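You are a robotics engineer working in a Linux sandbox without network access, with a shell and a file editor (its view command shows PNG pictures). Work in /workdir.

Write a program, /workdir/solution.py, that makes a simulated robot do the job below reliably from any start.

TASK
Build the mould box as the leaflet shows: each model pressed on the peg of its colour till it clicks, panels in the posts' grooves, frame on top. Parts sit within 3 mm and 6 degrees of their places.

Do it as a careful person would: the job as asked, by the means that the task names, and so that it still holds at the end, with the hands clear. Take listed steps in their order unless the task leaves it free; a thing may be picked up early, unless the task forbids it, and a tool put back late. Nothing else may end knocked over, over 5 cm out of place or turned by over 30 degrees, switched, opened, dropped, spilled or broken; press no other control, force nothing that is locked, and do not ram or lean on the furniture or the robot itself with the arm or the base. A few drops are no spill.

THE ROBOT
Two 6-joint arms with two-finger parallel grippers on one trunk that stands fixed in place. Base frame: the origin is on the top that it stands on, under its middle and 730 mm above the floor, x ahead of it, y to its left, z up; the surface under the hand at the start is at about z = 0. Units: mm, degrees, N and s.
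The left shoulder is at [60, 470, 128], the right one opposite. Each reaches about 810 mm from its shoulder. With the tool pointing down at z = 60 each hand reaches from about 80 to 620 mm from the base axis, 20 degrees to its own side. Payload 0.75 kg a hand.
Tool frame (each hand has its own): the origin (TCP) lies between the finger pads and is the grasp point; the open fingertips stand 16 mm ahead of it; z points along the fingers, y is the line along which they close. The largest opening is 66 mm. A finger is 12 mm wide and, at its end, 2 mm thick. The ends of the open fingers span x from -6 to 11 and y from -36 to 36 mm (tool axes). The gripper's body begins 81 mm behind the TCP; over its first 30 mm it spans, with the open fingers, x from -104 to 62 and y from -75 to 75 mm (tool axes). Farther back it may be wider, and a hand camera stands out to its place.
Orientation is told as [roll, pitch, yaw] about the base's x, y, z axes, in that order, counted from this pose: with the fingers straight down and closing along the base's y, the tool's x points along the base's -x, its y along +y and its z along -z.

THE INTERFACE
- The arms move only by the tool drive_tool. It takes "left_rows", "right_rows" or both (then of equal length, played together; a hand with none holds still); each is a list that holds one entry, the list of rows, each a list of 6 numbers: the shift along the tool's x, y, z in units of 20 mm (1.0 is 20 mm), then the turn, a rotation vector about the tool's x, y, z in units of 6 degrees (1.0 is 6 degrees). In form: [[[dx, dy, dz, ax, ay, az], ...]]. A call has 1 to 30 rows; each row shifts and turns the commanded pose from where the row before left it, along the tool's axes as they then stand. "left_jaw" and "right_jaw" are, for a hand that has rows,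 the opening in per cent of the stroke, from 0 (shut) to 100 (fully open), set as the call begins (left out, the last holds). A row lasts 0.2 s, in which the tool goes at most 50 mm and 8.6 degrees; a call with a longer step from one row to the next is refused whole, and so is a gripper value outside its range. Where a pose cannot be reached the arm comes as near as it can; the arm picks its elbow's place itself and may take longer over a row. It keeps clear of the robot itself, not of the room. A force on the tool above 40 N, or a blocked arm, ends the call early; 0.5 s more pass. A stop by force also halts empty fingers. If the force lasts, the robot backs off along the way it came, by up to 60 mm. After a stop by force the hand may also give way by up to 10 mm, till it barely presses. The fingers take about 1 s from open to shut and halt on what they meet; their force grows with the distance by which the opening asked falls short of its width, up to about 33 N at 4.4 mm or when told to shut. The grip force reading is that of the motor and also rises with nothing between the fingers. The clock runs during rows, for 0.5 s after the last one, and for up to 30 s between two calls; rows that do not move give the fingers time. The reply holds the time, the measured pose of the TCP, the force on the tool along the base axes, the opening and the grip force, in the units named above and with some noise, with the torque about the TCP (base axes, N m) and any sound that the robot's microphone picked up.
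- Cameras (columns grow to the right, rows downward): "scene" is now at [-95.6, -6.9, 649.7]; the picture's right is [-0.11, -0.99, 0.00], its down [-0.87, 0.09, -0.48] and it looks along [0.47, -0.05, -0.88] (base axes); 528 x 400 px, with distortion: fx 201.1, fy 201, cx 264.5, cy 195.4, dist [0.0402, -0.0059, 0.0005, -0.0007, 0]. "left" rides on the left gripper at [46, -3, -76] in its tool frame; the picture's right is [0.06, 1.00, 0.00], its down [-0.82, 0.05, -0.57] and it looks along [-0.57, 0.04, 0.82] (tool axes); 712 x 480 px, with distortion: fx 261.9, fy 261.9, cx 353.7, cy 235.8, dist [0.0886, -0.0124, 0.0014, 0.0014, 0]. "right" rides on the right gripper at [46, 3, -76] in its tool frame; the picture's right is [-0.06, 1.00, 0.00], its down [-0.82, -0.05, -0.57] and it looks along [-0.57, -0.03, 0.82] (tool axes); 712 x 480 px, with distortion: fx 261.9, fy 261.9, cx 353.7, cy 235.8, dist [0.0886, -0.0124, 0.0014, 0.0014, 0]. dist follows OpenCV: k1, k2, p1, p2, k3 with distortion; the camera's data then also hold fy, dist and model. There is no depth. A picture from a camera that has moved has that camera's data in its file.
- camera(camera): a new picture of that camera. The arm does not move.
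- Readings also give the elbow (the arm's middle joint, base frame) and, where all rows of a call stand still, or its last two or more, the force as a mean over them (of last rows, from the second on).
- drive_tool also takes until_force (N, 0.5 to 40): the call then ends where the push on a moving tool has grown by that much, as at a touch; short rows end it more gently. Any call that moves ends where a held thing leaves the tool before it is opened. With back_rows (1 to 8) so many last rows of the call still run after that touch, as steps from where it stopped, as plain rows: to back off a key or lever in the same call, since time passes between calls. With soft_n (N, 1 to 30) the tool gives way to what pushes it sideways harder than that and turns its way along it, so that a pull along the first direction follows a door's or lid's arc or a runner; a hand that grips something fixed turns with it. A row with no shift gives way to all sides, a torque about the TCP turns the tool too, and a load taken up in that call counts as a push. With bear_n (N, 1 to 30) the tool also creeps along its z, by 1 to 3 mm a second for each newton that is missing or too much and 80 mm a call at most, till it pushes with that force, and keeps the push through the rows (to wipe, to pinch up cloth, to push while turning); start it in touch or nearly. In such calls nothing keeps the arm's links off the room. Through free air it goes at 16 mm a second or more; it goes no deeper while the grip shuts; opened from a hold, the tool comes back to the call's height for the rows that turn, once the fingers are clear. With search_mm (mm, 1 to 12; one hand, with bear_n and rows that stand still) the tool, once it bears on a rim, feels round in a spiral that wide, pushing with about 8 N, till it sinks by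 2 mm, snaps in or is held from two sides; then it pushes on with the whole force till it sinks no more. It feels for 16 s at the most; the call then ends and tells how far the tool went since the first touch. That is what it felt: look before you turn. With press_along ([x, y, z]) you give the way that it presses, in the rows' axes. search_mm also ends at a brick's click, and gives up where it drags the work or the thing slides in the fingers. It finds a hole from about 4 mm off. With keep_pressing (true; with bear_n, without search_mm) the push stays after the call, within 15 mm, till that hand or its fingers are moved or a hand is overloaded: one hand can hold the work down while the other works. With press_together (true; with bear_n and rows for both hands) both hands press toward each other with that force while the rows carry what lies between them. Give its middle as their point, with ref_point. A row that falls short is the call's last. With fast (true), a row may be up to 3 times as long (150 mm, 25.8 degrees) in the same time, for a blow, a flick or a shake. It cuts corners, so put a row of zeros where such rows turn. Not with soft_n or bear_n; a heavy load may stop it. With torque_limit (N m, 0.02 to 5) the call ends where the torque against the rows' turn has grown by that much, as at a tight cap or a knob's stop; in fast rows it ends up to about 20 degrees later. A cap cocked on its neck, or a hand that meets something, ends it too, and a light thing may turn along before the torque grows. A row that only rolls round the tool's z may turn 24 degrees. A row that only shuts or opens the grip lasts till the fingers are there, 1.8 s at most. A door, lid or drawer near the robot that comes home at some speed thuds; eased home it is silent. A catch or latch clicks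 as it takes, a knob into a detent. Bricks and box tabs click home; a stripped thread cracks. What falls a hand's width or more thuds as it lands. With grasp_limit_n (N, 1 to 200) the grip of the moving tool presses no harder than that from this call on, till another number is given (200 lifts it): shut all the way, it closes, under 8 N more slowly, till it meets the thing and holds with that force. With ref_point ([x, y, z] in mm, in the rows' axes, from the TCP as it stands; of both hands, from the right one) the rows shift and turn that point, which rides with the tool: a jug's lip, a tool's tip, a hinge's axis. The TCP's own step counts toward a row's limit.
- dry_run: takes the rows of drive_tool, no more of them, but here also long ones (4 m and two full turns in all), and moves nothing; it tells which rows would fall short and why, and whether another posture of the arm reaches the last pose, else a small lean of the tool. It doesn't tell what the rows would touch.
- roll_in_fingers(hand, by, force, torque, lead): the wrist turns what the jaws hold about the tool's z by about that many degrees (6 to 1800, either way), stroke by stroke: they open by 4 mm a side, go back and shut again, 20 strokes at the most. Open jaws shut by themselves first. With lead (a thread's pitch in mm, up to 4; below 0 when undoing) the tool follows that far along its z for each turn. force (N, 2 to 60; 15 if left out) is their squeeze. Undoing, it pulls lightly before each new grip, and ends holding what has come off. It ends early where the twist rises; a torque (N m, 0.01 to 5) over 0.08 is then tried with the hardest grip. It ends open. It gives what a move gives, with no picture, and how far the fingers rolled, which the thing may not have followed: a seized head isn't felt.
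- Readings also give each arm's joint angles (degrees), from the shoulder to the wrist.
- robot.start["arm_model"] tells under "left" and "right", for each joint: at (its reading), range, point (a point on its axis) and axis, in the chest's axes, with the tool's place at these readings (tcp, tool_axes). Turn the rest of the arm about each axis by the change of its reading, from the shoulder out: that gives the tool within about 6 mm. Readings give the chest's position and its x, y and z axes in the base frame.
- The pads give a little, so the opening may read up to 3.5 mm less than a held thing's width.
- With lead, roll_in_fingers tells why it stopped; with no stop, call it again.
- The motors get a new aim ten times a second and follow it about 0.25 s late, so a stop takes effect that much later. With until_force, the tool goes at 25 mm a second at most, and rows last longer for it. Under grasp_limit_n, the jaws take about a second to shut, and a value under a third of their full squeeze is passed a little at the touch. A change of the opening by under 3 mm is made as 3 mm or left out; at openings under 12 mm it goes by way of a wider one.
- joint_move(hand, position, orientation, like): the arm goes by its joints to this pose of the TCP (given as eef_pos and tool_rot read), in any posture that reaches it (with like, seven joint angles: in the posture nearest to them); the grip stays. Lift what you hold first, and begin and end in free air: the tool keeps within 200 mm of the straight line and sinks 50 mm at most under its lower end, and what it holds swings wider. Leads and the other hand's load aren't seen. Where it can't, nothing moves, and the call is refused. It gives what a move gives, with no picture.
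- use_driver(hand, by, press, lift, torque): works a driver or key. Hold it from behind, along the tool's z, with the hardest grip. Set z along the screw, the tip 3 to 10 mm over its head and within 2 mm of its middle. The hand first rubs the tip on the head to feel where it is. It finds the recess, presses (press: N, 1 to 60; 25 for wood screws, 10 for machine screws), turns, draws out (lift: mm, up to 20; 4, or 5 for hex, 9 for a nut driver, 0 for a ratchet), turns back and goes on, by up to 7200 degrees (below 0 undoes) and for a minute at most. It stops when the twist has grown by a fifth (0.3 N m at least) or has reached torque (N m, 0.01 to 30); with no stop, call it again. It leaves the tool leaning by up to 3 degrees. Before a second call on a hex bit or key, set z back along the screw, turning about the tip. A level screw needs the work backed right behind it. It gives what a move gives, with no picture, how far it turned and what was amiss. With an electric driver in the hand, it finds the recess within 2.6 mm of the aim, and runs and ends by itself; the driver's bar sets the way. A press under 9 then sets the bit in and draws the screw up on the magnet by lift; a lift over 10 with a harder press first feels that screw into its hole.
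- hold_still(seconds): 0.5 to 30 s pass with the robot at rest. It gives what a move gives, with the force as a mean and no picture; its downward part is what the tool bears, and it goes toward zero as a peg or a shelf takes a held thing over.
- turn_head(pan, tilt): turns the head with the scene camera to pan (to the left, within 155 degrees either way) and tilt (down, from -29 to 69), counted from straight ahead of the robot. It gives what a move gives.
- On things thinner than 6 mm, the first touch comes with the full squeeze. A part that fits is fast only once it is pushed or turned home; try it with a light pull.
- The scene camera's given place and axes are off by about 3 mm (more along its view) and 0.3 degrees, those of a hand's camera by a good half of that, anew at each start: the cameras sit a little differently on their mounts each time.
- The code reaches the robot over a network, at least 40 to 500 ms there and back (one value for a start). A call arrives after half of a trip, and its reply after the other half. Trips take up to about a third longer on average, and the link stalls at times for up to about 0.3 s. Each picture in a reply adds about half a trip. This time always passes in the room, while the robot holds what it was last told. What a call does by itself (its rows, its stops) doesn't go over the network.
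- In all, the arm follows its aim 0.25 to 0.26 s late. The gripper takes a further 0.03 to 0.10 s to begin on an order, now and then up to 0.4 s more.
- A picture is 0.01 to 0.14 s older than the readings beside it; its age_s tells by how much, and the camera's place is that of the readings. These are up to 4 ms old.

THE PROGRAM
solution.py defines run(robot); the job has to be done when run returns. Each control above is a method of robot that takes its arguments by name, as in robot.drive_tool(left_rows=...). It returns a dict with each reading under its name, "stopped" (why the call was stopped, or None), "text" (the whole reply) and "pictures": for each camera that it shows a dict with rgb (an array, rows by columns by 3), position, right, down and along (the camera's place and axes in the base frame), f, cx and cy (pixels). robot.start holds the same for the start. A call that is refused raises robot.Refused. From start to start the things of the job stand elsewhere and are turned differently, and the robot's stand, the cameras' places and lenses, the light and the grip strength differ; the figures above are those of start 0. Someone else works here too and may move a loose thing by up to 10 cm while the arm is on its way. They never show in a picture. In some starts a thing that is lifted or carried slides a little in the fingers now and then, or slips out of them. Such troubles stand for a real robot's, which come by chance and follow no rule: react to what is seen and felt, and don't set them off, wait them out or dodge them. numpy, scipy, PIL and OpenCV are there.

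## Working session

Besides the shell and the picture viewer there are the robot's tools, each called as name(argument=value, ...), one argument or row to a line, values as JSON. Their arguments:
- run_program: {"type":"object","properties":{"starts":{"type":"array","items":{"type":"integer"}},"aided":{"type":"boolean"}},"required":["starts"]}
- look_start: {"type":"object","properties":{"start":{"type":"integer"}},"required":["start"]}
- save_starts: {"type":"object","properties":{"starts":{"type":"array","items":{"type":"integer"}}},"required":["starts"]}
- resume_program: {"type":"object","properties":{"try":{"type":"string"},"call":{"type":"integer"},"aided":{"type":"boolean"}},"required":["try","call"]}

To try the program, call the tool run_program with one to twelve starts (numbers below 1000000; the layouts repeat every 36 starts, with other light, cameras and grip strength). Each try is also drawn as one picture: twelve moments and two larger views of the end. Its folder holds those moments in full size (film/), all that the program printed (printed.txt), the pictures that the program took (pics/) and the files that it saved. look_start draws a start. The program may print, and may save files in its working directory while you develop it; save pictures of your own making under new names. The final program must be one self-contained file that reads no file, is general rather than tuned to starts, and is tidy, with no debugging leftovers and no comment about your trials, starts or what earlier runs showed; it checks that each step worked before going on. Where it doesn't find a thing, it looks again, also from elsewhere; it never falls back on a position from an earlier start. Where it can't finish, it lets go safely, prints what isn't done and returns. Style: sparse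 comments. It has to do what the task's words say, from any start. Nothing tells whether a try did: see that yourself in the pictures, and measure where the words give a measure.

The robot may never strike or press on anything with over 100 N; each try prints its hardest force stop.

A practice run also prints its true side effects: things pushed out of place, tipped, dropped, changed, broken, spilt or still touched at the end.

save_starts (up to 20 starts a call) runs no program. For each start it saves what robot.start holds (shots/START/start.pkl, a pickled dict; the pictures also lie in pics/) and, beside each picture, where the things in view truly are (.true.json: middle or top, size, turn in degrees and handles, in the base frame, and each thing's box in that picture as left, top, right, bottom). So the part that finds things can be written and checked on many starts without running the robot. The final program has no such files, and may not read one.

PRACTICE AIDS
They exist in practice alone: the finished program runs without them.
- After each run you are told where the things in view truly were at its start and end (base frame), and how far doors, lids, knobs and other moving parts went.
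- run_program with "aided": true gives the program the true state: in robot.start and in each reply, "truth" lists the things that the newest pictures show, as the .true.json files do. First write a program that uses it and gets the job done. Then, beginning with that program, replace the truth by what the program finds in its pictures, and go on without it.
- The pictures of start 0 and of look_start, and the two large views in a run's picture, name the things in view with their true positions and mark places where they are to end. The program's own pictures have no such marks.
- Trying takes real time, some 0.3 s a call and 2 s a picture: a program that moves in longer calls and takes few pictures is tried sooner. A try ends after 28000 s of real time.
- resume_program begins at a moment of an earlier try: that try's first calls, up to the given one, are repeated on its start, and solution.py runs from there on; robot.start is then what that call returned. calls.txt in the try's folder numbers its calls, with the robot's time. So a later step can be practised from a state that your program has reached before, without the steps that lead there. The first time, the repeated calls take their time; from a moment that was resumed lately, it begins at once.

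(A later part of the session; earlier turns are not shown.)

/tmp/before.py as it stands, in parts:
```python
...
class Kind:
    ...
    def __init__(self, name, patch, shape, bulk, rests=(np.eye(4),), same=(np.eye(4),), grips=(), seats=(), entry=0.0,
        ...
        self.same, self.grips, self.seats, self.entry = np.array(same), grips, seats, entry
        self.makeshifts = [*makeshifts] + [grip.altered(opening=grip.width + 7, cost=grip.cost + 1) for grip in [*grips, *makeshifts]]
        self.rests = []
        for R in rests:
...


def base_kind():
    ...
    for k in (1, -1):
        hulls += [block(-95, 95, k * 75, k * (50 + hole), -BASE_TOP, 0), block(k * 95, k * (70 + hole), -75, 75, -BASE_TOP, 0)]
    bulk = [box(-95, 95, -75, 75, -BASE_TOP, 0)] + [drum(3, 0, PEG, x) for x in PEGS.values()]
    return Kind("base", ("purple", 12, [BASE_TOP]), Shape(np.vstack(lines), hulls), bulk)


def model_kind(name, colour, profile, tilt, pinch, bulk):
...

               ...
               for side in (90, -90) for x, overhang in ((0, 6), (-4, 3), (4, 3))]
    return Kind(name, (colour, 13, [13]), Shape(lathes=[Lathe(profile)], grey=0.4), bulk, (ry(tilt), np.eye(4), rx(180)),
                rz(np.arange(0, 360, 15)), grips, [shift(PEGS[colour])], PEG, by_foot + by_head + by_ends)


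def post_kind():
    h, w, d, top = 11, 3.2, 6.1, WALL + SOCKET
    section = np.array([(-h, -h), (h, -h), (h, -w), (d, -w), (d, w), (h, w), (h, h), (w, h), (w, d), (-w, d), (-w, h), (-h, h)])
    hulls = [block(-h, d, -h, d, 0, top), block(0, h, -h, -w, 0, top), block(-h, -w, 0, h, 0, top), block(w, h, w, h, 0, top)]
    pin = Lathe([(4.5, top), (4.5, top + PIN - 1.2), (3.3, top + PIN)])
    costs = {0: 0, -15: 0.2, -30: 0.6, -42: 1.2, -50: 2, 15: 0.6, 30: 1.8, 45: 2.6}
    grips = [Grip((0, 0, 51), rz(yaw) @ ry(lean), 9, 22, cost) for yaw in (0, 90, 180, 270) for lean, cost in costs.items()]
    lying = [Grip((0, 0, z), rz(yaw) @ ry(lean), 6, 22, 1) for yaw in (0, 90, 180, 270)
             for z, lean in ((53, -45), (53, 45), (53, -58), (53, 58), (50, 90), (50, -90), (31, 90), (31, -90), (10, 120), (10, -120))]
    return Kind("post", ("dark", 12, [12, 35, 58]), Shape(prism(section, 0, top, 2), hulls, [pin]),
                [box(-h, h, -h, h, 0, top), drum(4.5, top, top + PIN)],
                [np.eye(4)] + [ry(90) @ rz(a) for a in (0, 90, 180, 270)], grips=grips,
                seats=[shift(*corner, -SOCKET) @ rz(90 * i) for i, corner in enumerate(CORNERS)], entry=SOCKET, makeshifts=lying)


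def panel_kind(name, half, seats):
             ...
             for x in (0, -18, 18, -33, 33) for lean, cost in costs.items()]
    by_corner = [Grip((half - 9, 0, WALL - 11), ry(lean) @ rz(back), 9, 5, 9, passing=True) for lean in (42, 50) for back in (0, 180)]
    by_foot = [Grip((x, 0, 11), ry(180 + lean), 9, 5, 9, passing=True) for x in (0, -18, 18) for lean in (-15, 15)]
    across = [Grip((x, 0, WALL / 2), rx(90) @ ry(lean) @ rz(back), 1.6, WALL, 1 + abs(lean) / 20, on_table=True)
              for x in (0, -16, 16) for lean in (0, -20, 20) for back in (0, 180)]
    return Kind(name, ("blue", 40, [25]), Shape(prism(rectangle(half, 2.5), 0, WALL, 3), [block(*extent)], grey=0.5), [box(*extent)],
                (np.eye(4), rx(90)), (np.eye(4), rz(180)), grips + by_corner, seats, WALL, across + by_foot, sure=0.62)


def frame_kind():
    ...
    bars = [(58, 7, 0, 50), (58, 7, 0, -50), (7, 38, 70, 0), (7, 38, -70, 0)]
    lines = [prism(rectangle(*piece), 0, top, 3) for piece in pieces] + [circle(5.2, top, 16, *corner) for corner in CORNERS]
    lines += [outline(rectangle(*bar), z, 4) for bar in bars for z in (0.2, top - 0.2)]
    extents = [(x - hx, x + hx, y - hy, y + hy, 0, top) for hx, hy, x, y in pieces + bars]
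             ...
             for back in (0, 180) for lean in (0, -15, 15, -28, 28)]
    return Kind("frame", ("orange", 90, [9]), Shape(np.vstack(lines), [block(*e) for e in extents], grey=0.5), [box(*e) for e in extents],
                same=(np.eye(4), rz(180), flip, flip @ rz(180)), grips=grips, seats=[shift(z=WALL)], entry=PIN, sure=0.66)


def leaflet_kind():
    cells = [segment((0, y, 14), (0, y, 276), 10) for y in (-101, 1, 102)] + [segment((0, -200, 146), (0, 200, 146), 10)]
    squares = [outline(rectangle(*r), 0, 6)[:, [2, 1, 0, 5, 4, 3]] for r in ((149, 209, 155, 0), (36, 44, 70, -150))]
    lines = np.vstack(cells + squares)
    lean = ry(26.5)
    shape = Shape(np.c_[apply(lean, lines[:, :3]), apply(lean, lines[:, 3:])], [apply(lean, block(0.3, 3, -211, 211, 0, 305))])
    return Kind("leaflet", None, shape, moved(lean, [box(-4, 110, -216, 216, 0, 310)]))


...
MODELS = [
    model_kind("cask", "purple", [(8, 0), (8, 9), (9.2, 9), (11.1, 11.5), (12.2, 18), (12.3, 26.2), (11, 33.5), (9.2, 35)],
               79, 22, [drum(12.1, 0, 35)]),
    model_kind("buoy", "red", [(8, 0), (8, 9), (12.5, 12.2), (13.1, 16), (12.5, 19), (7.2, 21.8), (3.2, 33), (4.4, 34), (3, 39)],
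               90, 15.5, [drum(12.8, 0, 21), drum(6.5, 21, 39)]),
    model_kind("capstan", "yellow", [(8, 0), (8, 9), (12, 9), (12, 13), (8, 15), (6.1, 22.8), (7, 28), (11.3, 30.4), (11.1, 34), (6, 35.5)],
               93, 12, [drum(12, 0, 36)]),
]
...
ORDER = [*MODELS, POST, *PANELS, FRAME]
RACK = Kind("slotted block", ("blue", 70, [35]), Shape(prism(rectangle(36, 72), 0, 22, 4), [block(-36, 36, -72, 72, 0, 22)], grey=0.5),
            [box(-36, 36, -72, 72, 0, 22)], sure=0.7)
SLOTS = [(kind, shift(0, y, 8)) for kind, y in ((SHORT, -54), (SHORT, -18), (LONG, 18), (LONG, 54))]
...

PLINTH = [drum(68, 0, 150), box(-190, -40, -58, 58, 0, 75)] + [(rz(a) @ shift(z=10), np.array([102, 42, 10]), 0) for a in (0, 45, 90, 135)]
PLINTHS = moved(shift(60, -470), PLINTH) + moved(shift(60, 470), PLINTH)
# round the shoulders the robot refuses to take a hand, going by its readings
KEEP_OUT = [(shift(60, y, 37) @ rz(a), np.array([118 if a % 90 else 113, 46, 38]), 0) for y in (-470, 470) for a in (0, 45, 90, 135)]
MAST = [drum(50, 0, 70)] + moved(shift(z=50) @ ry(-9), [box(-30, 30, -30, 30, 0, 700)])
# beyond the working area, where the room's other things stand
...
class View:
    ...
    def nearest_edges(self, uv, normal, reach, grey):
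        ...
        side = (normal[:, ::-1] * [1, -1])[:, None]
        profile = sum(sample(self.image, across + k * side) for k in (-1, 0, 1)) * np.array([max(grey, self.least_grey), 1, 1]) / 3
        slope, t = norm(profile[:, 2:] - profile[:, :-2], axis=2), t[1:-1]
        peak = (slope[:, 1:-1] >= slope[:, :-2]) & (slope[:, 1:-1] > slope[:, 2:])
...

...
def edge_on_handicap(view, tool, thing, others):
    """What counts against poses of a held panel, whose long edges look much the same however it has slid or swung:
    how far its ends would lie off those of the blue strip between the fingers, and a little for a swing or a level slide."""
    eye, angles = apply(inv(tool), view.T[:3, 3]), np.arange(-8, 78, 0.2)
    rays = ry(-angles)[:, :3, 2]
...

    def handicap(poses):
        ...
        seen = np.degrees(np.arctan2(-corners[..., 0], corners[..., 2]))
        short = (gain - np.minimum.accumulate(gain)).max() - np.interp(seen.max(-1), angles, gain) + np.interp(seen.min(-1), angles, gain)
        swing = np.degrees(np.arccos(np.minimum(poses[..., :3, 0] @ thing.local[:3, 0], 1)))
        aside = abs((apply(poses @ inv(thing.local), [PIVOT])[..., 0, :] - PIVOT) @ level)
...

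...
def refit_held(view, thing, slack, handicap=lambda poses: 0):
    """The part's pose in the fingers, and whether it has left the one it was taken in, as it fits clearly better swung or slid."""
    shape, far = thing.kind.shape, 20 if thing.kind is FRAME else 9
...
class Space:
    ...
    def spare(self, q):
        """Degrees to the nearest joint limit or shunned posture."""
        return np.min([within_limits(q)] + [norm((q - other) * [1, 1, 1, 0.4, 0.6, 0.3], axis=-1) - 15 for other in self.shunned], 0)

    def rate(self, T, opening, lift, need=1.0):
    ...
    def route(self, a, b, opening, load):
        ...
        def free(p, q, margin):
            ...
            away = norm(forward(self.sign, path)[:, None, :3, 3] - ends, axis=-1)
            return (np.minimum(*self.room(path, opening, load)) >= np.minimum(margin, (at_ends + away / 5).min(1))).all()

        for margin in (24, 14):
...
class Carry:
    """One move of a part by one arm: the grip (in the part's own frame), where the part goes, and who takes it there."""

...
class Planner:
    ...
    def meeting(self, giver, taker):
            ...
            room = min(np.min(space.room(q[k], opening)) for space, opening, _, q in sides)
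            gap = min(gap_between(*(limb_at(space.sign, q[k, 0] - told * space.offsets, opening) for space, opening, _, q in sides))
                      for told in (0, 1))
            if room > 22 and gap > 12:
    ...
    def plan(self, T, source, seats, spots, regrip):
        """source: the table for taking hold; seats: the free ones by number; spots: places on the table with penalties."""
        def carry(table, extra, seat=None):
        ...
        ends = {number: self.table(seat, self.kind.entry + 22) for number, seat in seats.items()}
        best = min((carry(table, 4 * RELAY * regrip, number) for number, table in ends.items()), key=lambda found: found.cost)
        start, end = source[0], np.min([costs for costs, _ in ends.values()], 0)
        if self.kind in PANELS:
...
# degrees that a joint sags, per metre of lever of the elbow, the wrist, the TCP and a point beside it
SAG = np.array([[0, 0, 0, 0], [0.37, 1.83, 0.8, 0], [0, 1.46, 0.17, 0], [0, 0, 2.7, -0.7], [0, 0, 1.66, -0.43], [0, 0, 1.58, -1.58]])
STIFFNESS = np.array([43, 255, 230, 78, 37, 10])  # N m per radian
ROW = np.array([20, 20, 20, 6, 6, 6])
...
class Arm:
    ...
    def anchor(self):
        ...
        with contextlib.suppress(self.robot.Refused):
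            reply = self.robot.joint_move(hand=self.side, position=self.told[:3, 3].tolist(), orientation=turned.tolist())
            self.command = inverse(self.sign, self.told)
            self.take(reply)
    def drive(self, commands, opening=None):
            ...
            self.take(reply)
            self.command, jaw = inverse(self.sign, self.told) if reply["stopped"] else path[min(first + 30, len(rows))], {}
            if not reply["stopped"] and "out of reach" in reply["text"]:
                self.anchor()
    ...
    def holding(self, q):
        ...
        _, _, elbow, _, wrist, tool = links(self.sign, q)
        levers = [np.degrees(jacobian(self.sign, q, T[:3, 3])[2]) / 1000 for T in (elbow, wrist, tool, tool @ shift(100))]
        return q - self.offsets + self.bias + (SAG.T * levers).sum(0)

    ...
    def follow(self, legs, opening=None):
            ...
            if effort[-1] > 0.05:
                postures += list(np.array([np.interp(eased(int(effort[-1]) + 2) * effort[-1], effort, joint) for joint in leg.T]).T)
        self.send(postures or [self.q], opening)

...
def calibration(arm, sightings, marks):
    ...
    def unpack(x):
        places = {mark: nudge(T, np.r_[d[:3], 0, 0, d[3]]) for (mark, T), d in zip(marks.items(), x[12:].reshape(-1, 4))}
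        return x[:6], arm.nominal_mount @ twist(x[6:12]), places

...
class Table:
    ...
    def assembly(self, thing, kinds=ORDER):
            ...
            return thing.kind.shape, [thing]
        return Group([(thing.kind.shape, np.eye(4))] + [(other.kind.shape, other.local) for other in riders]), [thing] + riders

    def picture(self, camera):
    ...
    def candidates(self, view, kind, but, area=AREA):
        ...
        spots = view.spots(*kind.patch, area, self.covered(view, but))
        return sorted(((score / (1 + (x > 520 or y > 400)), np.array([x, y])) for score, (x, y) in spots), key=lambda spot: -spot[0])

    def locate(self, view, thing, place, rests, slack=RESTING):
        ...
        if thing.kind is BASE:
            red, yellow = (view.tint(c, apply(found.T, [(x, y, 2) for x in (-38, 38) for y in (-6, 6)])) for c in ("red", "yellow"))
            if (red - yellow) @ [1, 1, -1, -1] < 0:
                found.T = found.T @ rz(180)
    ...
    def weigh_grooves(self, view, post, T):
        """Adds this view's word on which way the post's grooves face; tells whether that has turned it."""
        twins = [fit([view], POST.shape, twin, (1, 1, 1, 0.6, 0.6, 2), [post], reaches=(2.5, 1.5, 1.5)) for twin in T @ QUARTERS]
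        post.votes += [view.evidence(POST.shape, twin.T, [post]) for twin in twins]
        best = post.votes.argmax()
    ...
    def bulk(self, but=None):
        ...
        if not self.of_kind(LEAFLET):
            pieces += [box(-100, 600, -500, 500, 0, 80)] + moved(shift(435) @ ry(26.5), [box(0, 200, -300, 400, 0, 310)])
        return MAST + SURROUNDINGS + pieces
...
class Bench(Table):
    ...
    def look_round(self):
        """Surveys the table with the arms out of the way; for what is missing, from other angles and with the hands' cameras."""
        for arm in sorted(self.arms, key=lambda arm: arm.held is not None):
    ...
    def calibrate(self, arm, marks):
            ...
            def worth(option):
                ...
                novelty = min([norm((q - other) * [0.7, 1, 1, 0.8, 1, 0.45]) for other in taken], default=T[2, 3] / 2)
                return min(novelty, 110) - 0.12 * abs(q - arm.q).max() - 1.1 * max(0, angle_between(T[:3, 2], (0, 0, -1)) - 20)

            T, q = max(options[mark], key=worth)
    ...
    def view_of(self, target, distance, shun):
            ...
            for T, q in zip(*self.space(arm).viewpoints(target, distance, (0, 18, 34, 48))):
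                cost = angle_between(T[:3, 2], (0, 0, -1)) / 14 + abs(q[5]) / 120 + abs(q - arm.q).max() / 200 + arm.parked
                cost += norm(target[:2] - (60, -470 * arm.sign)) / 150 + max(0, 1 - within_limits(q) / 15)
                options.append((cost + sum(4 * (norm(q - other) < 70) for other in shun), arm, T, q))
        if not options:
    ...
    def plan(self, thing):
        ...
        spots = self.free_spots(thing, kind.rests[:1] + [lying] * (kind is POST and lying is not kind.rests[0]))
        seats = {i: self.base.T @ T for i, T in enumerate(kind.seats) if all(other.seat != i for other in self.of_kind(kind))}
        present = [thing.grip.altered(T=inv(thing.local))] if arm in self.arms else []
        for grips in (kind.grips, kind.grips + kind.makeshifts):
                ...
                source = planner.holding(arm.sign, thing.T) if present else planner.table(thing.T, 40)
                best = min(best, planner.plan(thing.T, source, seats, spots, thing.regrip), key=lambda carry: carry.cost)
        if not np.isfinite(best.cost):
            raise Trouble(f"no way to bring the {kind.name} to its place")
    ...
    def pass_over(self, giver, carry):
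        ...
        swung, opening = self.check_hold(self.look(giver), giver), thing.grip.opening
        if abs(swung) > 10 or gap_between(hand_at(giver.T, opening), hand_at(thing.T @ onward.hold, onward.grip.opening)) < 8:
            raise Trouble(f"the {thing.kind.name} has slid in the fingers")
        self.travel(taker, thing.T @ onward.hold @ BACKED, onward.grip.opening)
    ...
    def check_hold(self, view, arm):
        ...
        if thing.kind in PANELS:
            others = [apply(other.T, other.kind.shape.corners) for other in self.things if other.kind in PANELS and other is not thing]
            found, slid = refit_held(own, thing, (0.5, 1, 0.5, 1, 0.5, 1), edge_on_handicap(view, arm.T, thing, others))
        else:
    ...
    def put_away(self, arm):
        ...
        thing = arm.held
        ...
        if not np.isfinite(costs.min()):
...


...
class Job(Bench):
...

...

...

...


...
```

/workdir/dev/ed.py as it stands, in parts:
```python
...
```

```bash
cd /workdir/dev; python3 - <<'EOF'
from ed import *
sub(C,'''        self.makeshifts = [*makeshifts] + [grip.altered(opening=grip.width + 7, cost=grip.cost + 1) for grip in [*grips, *makeshifts]]
''','''        narrow = [grip.altered(opening=grip.width + 7, cost=grip.cost + 1) for grip in [*grips, *makeshifts]]
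        self.makeshifts = [*makeshifts] + narrow
''')
sub(C,'''        hulls += [block(-95, 95, k * 75, k * (50 + hole), -BASE_TOP, 0), block(k * 95, k * (70 + hole), -75, 75, -BASE_TOP, 0)]
''','''        hulls += [block(-95, 95, k * 75, k * (50 + hole), -BASE_TOP, 0),
                  block(k * 95, k * (70 + hole), -75, 75, -BASE_TOP, 0)]
''')
sub(C,'''    return Kind(name, (colour, 13, [13]), Shape(lathes=[Lathe(profile)], grey=0.4), bulk, (ry(tilt), np.eye(4), rx(180)),
                rz(np.arange(0, 360, 15)), grips, [shift(PEGS[colour])], PEG, by_foot + by_head + by_ends)
''','''    return Kind(name, (colour, 13, [13]), Shape(lathes=[Lathe(profile)], grey=0.4), bulk,
                rests=(ry(tilt), np.eye(4), rx(180)), same=rz(np.arange(0, 360, 15)), grips=grips,
                seats=[shift(PEGS[colour])], entry=PEG, makeshifts=by_foot + by_head + by_ends)
''')
sub(C,'''(h, w), (h, h), (w, h), (w, d), (-w, d), (-w, h), (-h, h)])
''','''(h, w), (h, h),
                        (w, h), (w, d), (-w, d), (-w, h), (-h, h)])
''')
sub(C,'''block(0, h, -h, -w, 0, top), block(-h, -w, 0, h, 0, top)''','''block(0, h, -h, -w, 0, top),
             block(-h, -w, 0, h, 0, top)''')
sub(C,'''9, 22, cost) for yaw in (0, 90, 180, 270) for lean, cost in costs.items()]''','''9, 22, cost)
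             for yaw in (0, 90, 180, 270) for lean, cost in costs.items()]''')
sub(C,'''(53, 58), (50, 90), (50, -90), (31, 90), (31, -90), (10, 120), (10, -120))]''','''(53, 58), (50, 90), (50, -90),
                             (31, 90), (31, -90), (10, 120), (10, -120))]''')
sub(C,'''                [np.eye(4)] + [ry(90) @ rz(a) for a in (0, 90, 180, 270)], grips=grips,
                seats=[shift(*corner, -SOCKET) @ rz(90 * i) for i, corner in enumerate(CORNERS)], entry=SOCKET, makeshifts=lying)
''','''                rests=[np.eye(4)] + [ry(90) @ rz(a) for a in (0, 90, 180, 270)], grips=grips,
                seats=[shift(*corner, -SOCKET) @ rz(90 * i) for i, corner in enumerate(CORNERS)],
                entry=SOCKET, makeshifts=lying)
''')
sub(C,'''9, 5, 9, passing=True) for lean in (42, 50) for back in (0, 180)]''','''9, 5, 9, passing=True)
                 for lean in (42, 50) for back in (0, 180)]''')
sub(C,'''    return Kind(name, ("blue", 40, [25]), Shape(prism(rectangle(half, 2.5), 0, WALL, 3), [block(*extent)], grey=0.5), [box(*extent)],
                (np.eye(4), rx(90)), (np.eye(4), rz(180)), grips + by_corner, seats, WALL, across + by_foot, sure=0.62)
''','''    shape = Shape(prism(rectangle(half, 2.5), 0, WALL, 3), [block(*extent)], grey=0.5)
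    return Kind(name, ("blue", 40, [25]), shape, [box(*extent)], rests=(np.eye(4), rx(90)), same=(np.eye(4), rz(180)),
                grips=grips + by_corner, seats=seats, entry=WALL, makeshifts=across + by_foot, sure=0.62)
''')
sub(C,'''for piece in pieces] + [circle(5.2, top, 16, *corner) for corner in CORNERS]''','''for piece in pieces]
    lines += [circle(5.2, top, 16, *corner) for corner in CORNERS]''')
sub(C,'''    return Kind("frame", ("orange", 90, [9]), Shape(np.vstack(lines), [block(*e) for e in extents], grey=0.5), [box(*e) for e in extents],
                same=(np.eye(4), rz(180), flip, flip @ rz(180)), grips=grips, seats=[shift(z=WALL)], entry=PIN, sure=0.66)
''','''    shape = Shape(np.vstack(lines), [block(*extent) for extent in extents], grey=0.5)
    return Kind("frame", ("orange", 90, [9]), shape, [box(*extent) for extent in extents],
                same=(np.eye(4), rz(180), flip, flip @ rz(180)), grips=grips,
                seats=[shift(z=WALL)], entry=PIN, sure=0.66)
''')
sub(C,'''for y in (-101, 1, 102)] + [segment((0, -200, 146), (0, 200, 146), 10)]''','''for y in (-101, 1, 102)]
    cells += [segment((0, -200, 146), (0, 200, 146), 10)]''')
sub(C,'''apply(lean, lines[:, 3:])], [apply(lean, block''','''apply(lean, lines[:, 3:])],
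                  [apply(lean, block''')
sub(C,'''(12.2, 18), (12.3, 26.2), (11, 33.5), (9.2, 35)],
               79, 22,''','''(12.2, 18), (12.3, 26.2), (11, 33.5),
                                  (9.2, 35)], 79, 22,''')
sub(C,'''(7.2, 21.8), (3.2, 33), (4.4, 34), (3, 39)],
               90, 15.5,''','''(7.2, 21.8), (3.2, 33),
                               (4.4, 34), (3, 39)], 90, 15.5,''')
sub(C,'''(7, 28), (11.3, 30.4), (11.1, 34), (6, 35.5)],
               93, 12,''','''(7, 28), (11.3, 30.4),
                                     (11.1, 34), (6, 35.5)], 93, 12,''')
sub(C,'''("blue", 70, [35]), Shape(prism''','''("blue", 70, [35]),
            Shape(prism''')
sub(C,'''box(-190, -40, -58, 58, 0, 75)] + [(rz(a)''','''box(-190, -40, -58, 58, 0, 75)]
PLINTH += [(rz(a)''')
sub(C,'''46, 38]), 0) for y in (-470, 470)''','''46, 38]), 0)
            for y in (-470, 470)''')
sub(D,'''        profile = sum(sample(self.image, across + k * side) for k in (-1, 0, 1)) * np.array([max(grey, self.least_grey), 1, 1]) / 3
''','''        channels = np.array([max(grey, self.least_grey), 1, 1])
        profile = sum(sample(self.image, across + k * side) for k in (-1, 0, 1)) * channels / 3
''')
sub(D,'''    """What counts against poses of a held panel, whose long edges look much the same however it has slid or swung:
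    how far its ends would lie off those of the blue strip between the fingers, and a little for a swing or a level slide."""
''','''    """What counts against poses of a held panel, whose long edges look much the same however it has slid or swung.

    That is how far its ends would lie off those of the blue strip, and a little for a swing or a level slide."""
''')
sub(D,'''        short = (gain - np.minimum.accumulate(gain)).max() - np.interp(seen.max(-1), angles, gain) + np.interp(seen.min(-1), angles, gain)
''','''        spanned = np.interp(seen.max(-1), angles, gain) - np.interp(seen.min(-1), angles, gain)
        short = (gain - np.minimum.accumulate(gain)).max() - spanned
''')
sub(D,'''"""The part's pose in the fingers, and whether it has left the one it was taken in, as it fits clearly better swung or slid."""''',
 '''"""The part's pose in the fingers, and whether it has clearly swung or slid since it was taken."""''')
sub(E,'''        return np.min([within_limits(q)] + [norm((q - other) * [1, 1, 1, 0.4, 0.6, 0.3], axis=-1) - 15 for other in self.shunned], 0)
''','''        apart = [norm((q - other) * [1, 1, 1, 0.4, 0.6, 0.3], axis=-1) - 15 for other in self.shunned]
        return np.min([within_limits(q)] + apart, 0)
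''')
sub(E,'''            return (np.minimum(*self.room(path, opening, load)) >= np.minimum(margin, (at_ends + away / 5).min(1))).all()
''','''            needed = np.minimum(margin, (at_ends + away / 5).min(1))
            return (np.minimum(*self.room(path, opening, load)) >= needed).all()
''')
sub(E,'''the grip (in the part's own frame), where the part goes, and who takes it there."""''','''the grip (in the part's own frame), where it goes, and who takes it over."""''')
sub(E,'''space.offsets, opening) for space, opening, _, q in sides))
                      for told in (0, 1))''','''space.offsets, opening)
                                    for space, opening, _, q in sides)) for told in (0, 1))''')
sub(E,'''"""source: the table for taking hold; seats: the free ones by number; spots: places on the table with penalties."""''','''"""source: the table for taking hold; seats: the free ones by number; spots: free places with penalties."""''')
sub(E,'''for number, table in ends.items()), key=lambda found: found.cost)''','''for number, table in ends.items()),
                   key=lambda found: found.cost)''')
sub(F,'''[0, 1.46, 0.17, 0], [0, 0, 2.7''','''[0, 1.46, 0.17, 0],
                [0, 0, 2.7''')
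sub(F,'''self.told[:3, 3].tolist(), orientation=''','''self.told[:3, 3].tolist(),
                                          orientation=''')
sub(F,'''            self.command, jaw = inverse(self.sign, self.told) if reply["stopped"] else path[min(first + 30, len(rows))], {}
''','''            self.command = inverse(self.sign, self.told) if reply["stopped"] else path[min(first + 30, len(rows))]
            jaw = {}
''')
sub(F,'''[2]) / 1000 for T in (elbow''','''[2]) / 1000
                  for T in (elbow''')
sub(F,'''                postures += list(np.array([np.interp(eased(int(effort[-1]) + 2) * effort[-1], effort, joint) for joint in leg.T]).T)
''','''                stops = eased(int(effort[-1]) + 2) * effort[-1]
                postures += list(np.array([np.interp(stops, effort, joint) for joint in leg.T]).T)
''')
sub(F,'''0, 0, d[3]]) for (mark, T)''','''0, 0, d[3]])
                  for (mark, T)''')
sub(G,'''        return Group([(thing.kind.shape, np.eye(4))] + [(other.kind.shape, other.local) for other in riders]), [thing] + riders
''','''        members = [(thing.kind.shape, np.eye(4))] + [(other.kind.shape, other.local) for other in riders]
        return Group(members), [thing] + riders
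''')
sub(G,'''        return sorted(((score / (1 + (x > 520 or y > 400)), np.array([x, y])) for score, (x, y) in spots), key=lambda spot: -spot[0])
''','''        spots = [(score / (1 + (x > 520 or y > 400)), np.array([x, y])) for score, (x, y) in spots]
        return sorted(spots, key=lambda spot: -spot[0])
''')
sub(G,'''            red, yellow = (view.tint(c, apply(found.T, [(x, y, 2) for x in (-38, 38) for y in (-6, 6)])) for c in ("red", "yellow"))
''','''            ends = apply(found.T, [(x, y, 2) for x in (PEGS["red"], PEGS["yellow"]) for y in (-6, 6)])
            red, yellow = view.tint("red", ends), view.tint("yellow", ends)
''')
sub(G,'''reaches=(2.5, 1.5, 1.5)) for twin in T @ QUARTERS]''','''reaches=(2.5, 1.5, 1.5))
                 for twin in T @ QUARTERS]''')
sub(G,'''0, 80)] + moved(shift(435)''','''0, 80)]
            pieces += moved(shift(435)''')
sub(H,'''"""Surveys the table with the arms out of the way; for what is missing, from other angles and with the hands' cameras."""''',
 '''"""Surveys the table with the arms parked; for what is missing, from other angles and with the hands."""''')
sub(H,'''                return min(novelty, 110) - 0.12 * abs(q - arm.q).max() - 1.1 * max(0, angle_between(T[:3, 2], (0, 0, -1)) - 20)
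''','''                lean = angle_between(T[:3, 2], (0, 0, -1))
                return min(novelty, 110) - 0.12 * abs(q - arm.q).max() - 1.1 * max(0, lean - 20)
''')
sub(H,''' + abs(q - arm.q).max() / 200 + arm.parked
                cost += norm(target[:2] - (60, -470 * arm.sign)) / 150 + max(0, 1 - within_limits(q) / 15)
''',''' + abs(q - arm.q).max() / 200
                cost += arm.parked + norm(target[:2] - (60, -470 * arm.sign)) / 150 + max(0, 1 - within_limits(q) / 15)
''')
sub(H,'''        seats = {i: self.base.T @ T for i, T in enumerate(kind.seats) if all(other.seat != i for other in self.of_kind(kind))}
''','''        filled = [other.seat for other in self.of_kind(kind)]
        seats = {i: self.base.T @ T for i, T in enumerate(kind.seats) if i not in filled}
''')
sub(H,'''                best = min(best, planner.plan(thing.T, source, seats, spots, thing.regrip), key=lambda carry: carry.cost)
''','''                found = planner.plan(thing.T, source, seats, spots, thing.regrip)
                best = min(best, found, key=lambda carry: carry.cost)
''')
sub(H,'''        if abs(swung) > 10 or gap_between(hand_at(giver.T, opening), hand_at(thing.T @ onward.hold, onward.grip.opening)) < 8:
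''','''        gap = gap_between(hand_at(giver.T, opening), hand_at(thing.T @ onward.hold, onward.grip.opening))
        if abs(swung) > 10 or gap < 8:
''')
sub(H,'''other.kind.shape.corners) for other in self.things if other.kind in PANELS''','''other.kind.shape.corners)
                      for other in self.things if other.kind in PANELS''')
sub(H,'''        goals = np.array([spot @ same for _, spot in self.free_spots(thing, thing.kind.rests) for same in thing.kind.same])
''','''        spots = self.free_spots(thing, thing.kind.rests)
        goals = np.array([spot @ same for _, spot in spots for same in thing.kind.same])
''')
sub(I,'''    return shift(*(11.5 - inset) * across[:2], z) @ twist(np.r_[0, 0, 0, np.cross((0, 0, tilt), across) / norm(across)]) @ shift(*-11 * across)
''','''    lean = twist(np.r_[0, 0, 0, np.cross((0, 0, tilt), across) / norm(across)])
    return shift(*(11.5 - inset) * across[:2], z) @ lean @ shift(*-11 * across)
''')
sub(I,'''"""A panel with its end at half so far beyond its place and lower by drop than the far one, and each end so far aside."""''',
 '''"""A panel whose end at half is so far beyond its place and lower by drop; near and far set the ends aside."""''')
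sub(I,'''thing.grip.width, 0, need).max() for option in options]''','''thing.grip.width, 0, need).max()
                 for option in options]''')
sub(I,'''        self.lead(arm, [seat @ on_corner(corner, -over, 0.5, 9), seat @ on_corner(corner, -0.5, -1, 2)], pace=1.5, free=False, push=push)
''','''        righting = [seat @ on_corner(corner, -over, 0.5, 9), seat @ on_corner(corner, -0.5, -1, 2)]
        self.lead(arm, righting, pace=1.5, free=False, push=push)
''')
sub(I,'''        self.lead(arm, [seat @ on_end(half, *step) for step in sweep + [(6.5, 46, 10), (7, 45, 0)]], pace=2.5, free=False)
''','''        sweep += [(6.5, 46, 10), (7, 45, 0)]
        self.lead(arm, [seat @ on_end(half, *step) for step in sweep], pace=2.5, free=False)
''')
sub(I,'''"""Presses a model till it clicks or slides in the fingers, easing off what pushes it sideways; other parts only lightly."""''',
 '''"""Presses a model till it clicks or slides in the fingers, easing off side loads; other parts lightly."""''')
sub(I,'''            if arm.clicked or arm.force[2] > 18 or norm(arm.force) > 29 or change(seat, thing.T)[2] < (-1.8 if model else force / 3.3):
''','''            sunk = change(seat, thing.T)[2] < (-1.8 if model else force / 3.3)
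            if arm.clicked or sunk or arm.force[2] > 18 or norm(arm.force) > 29:
''')
sub(I,'''        enter = {POST: self.enter_socket, LONG: self.enter_grooves, SHORT: self.enter_grooves}.get(kind, self.enter_straight)
''','''        enter = self.enter_socket if kind is POST else self.enter_grooves if kind in PANELS else self.enter_straight
''')
sub(I,'''        found = best_of(fit([view], thing.kind.shape, seat @ T, (2, 2, 3, 3, 3, 3), [thing]) for T in LEANING[:4 if thing.kind is POST else 1])
''','''        leans = LEANING if thing.kind is POST else LEANING[:1]
        found = best_of(fit([view], thing.kind.shape, seat @ T, (2, 2, 3, 3, 3, 3), [thing]) for T in leans)
''')
sub(I,'''        return found.share > 0.7 * thing.kind.sure and norm(off[:2]) < 3 and abs(off[2]) < 5 and norm(off[3:]) < 5, found
''','''        in_place = norm(off[:2]) < 3 and abs(off[2]) < 5 and norm(off[3:]) < 5
        return in_place and found.share > 0.7 * thing.kind.sure, found
''')
sub(I,'''"""Looks the walls over from up to three sides, and closely at each part that none of these views shows in its seat."""''',
 '''"""Looks the walls over from up to three sides, then closely at each part not yet seen in its seat."""''')
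sub(I,'''        thing = max(waiting, key=lambda thing: (thing.holder in self.arms, thing.holder is self.base, -thing.setbacks // 3,
                                                thing.studied and not thing.holder, abs(thing.middle[1])))
''','''        thing = max(waiting, key=lambda part: (part.holder in self.arms, part.holder is self.base, -part.setbacks // 3,
                                               part.studied and not part.holder, abs(part.middle[1])))
''')
sub(I,'''        print("Not done: " + ", ".join(kind.name for kind in self.undone()) if self.undone() else "The mould box is built.")
''','''        left = ", ".join(kind.name for kind in self.undone())
        print(f"Not done: {left}" if left else "The mould box is built.")
''')
EOF
cd ..; python3 dev/build.py final; grep -n '.\{121,\}' solution.py; python3 dev/lint.py
python3 - <<'EOF'
import runpy,numpy as np
a=runpy.run_path('/tmp/before.py'); b=runpy.run_path('/workdir/solution.py')
def same(x,y,path,depth=0):
    if callable(x) or type(x).__name__ in('module','Generator'): return
    if isinstance(x,np.ndarray): assert x.shape==np.shape(y) and np.allclose(x,y),path
    elif isinstance(x,(list,tuple)):
        assert len(x)==len(y),path
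        for i,(p,q) in enumerate(zip(x,y)): same(p,q,path+[i])
    elif isinstance(x,dict):
        assert x.keys()==y.keys(),path
        for k in x: same(x[k],y[k],path+[k])
    elif hasattr(x,'__dict__'): same(vars(x),vars(y),path)
    else: assert x==y,path
n=0
for k in a:
    if k.isupper(): same(a[k],b[k],[k]); n+=1
print('constants equal',n)
EOF
```

```text
1983 lines
unused top: ['run']
unused attrs set()
constants equal 54
```

```bash
cd /workdir; grep -n "solution" dev/mock.py; grep -nE "note\(|show\(|trace\(|lags\(|check\(|checkpoint|failed\(|SKIP|DBG|truth|open\(" solution.py; (timeout -s INT 500 python3 dev/mock.py 33 > /tmp/m7 2>&1 &); timeout -s INT 500 python3 dev/mock.py 10 > /tmp/m22 2>&1; sleep 15; tail -n 8 /tmp/m7; echo; tail -n 8 /tmp/m22
```

```text
138:    r=Robot(st,''.join(sys.argv[2:])); runpy.run_path('/workdir/solution.py')['run'](r)
The mould box is built.
post 1.3; post 0.3; post 0.1; post 0.4; short panel 0.4; short panel 0.0; long panel 0.2; long panel 0.0; frame 0.0; buoy 0.3; cask 0.1; capstan 0.0; 
The mould box is built.
post 0.3; post 0.6; post 0.3; post 0.3; short panel 1.1; short panel 1.0; long panel 0.0; long panel 0.0; frame 0.3; buoy 0.2; cask 0.2; capstan 0.3; 
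```

```bash
cd /workdir; rm -rf src_030; cp -r src src_030; cp solution.py src_030/final.txt; md5sum solution.py
```

```text
7b884276566cba40391508fa4014c851  solution.py
```

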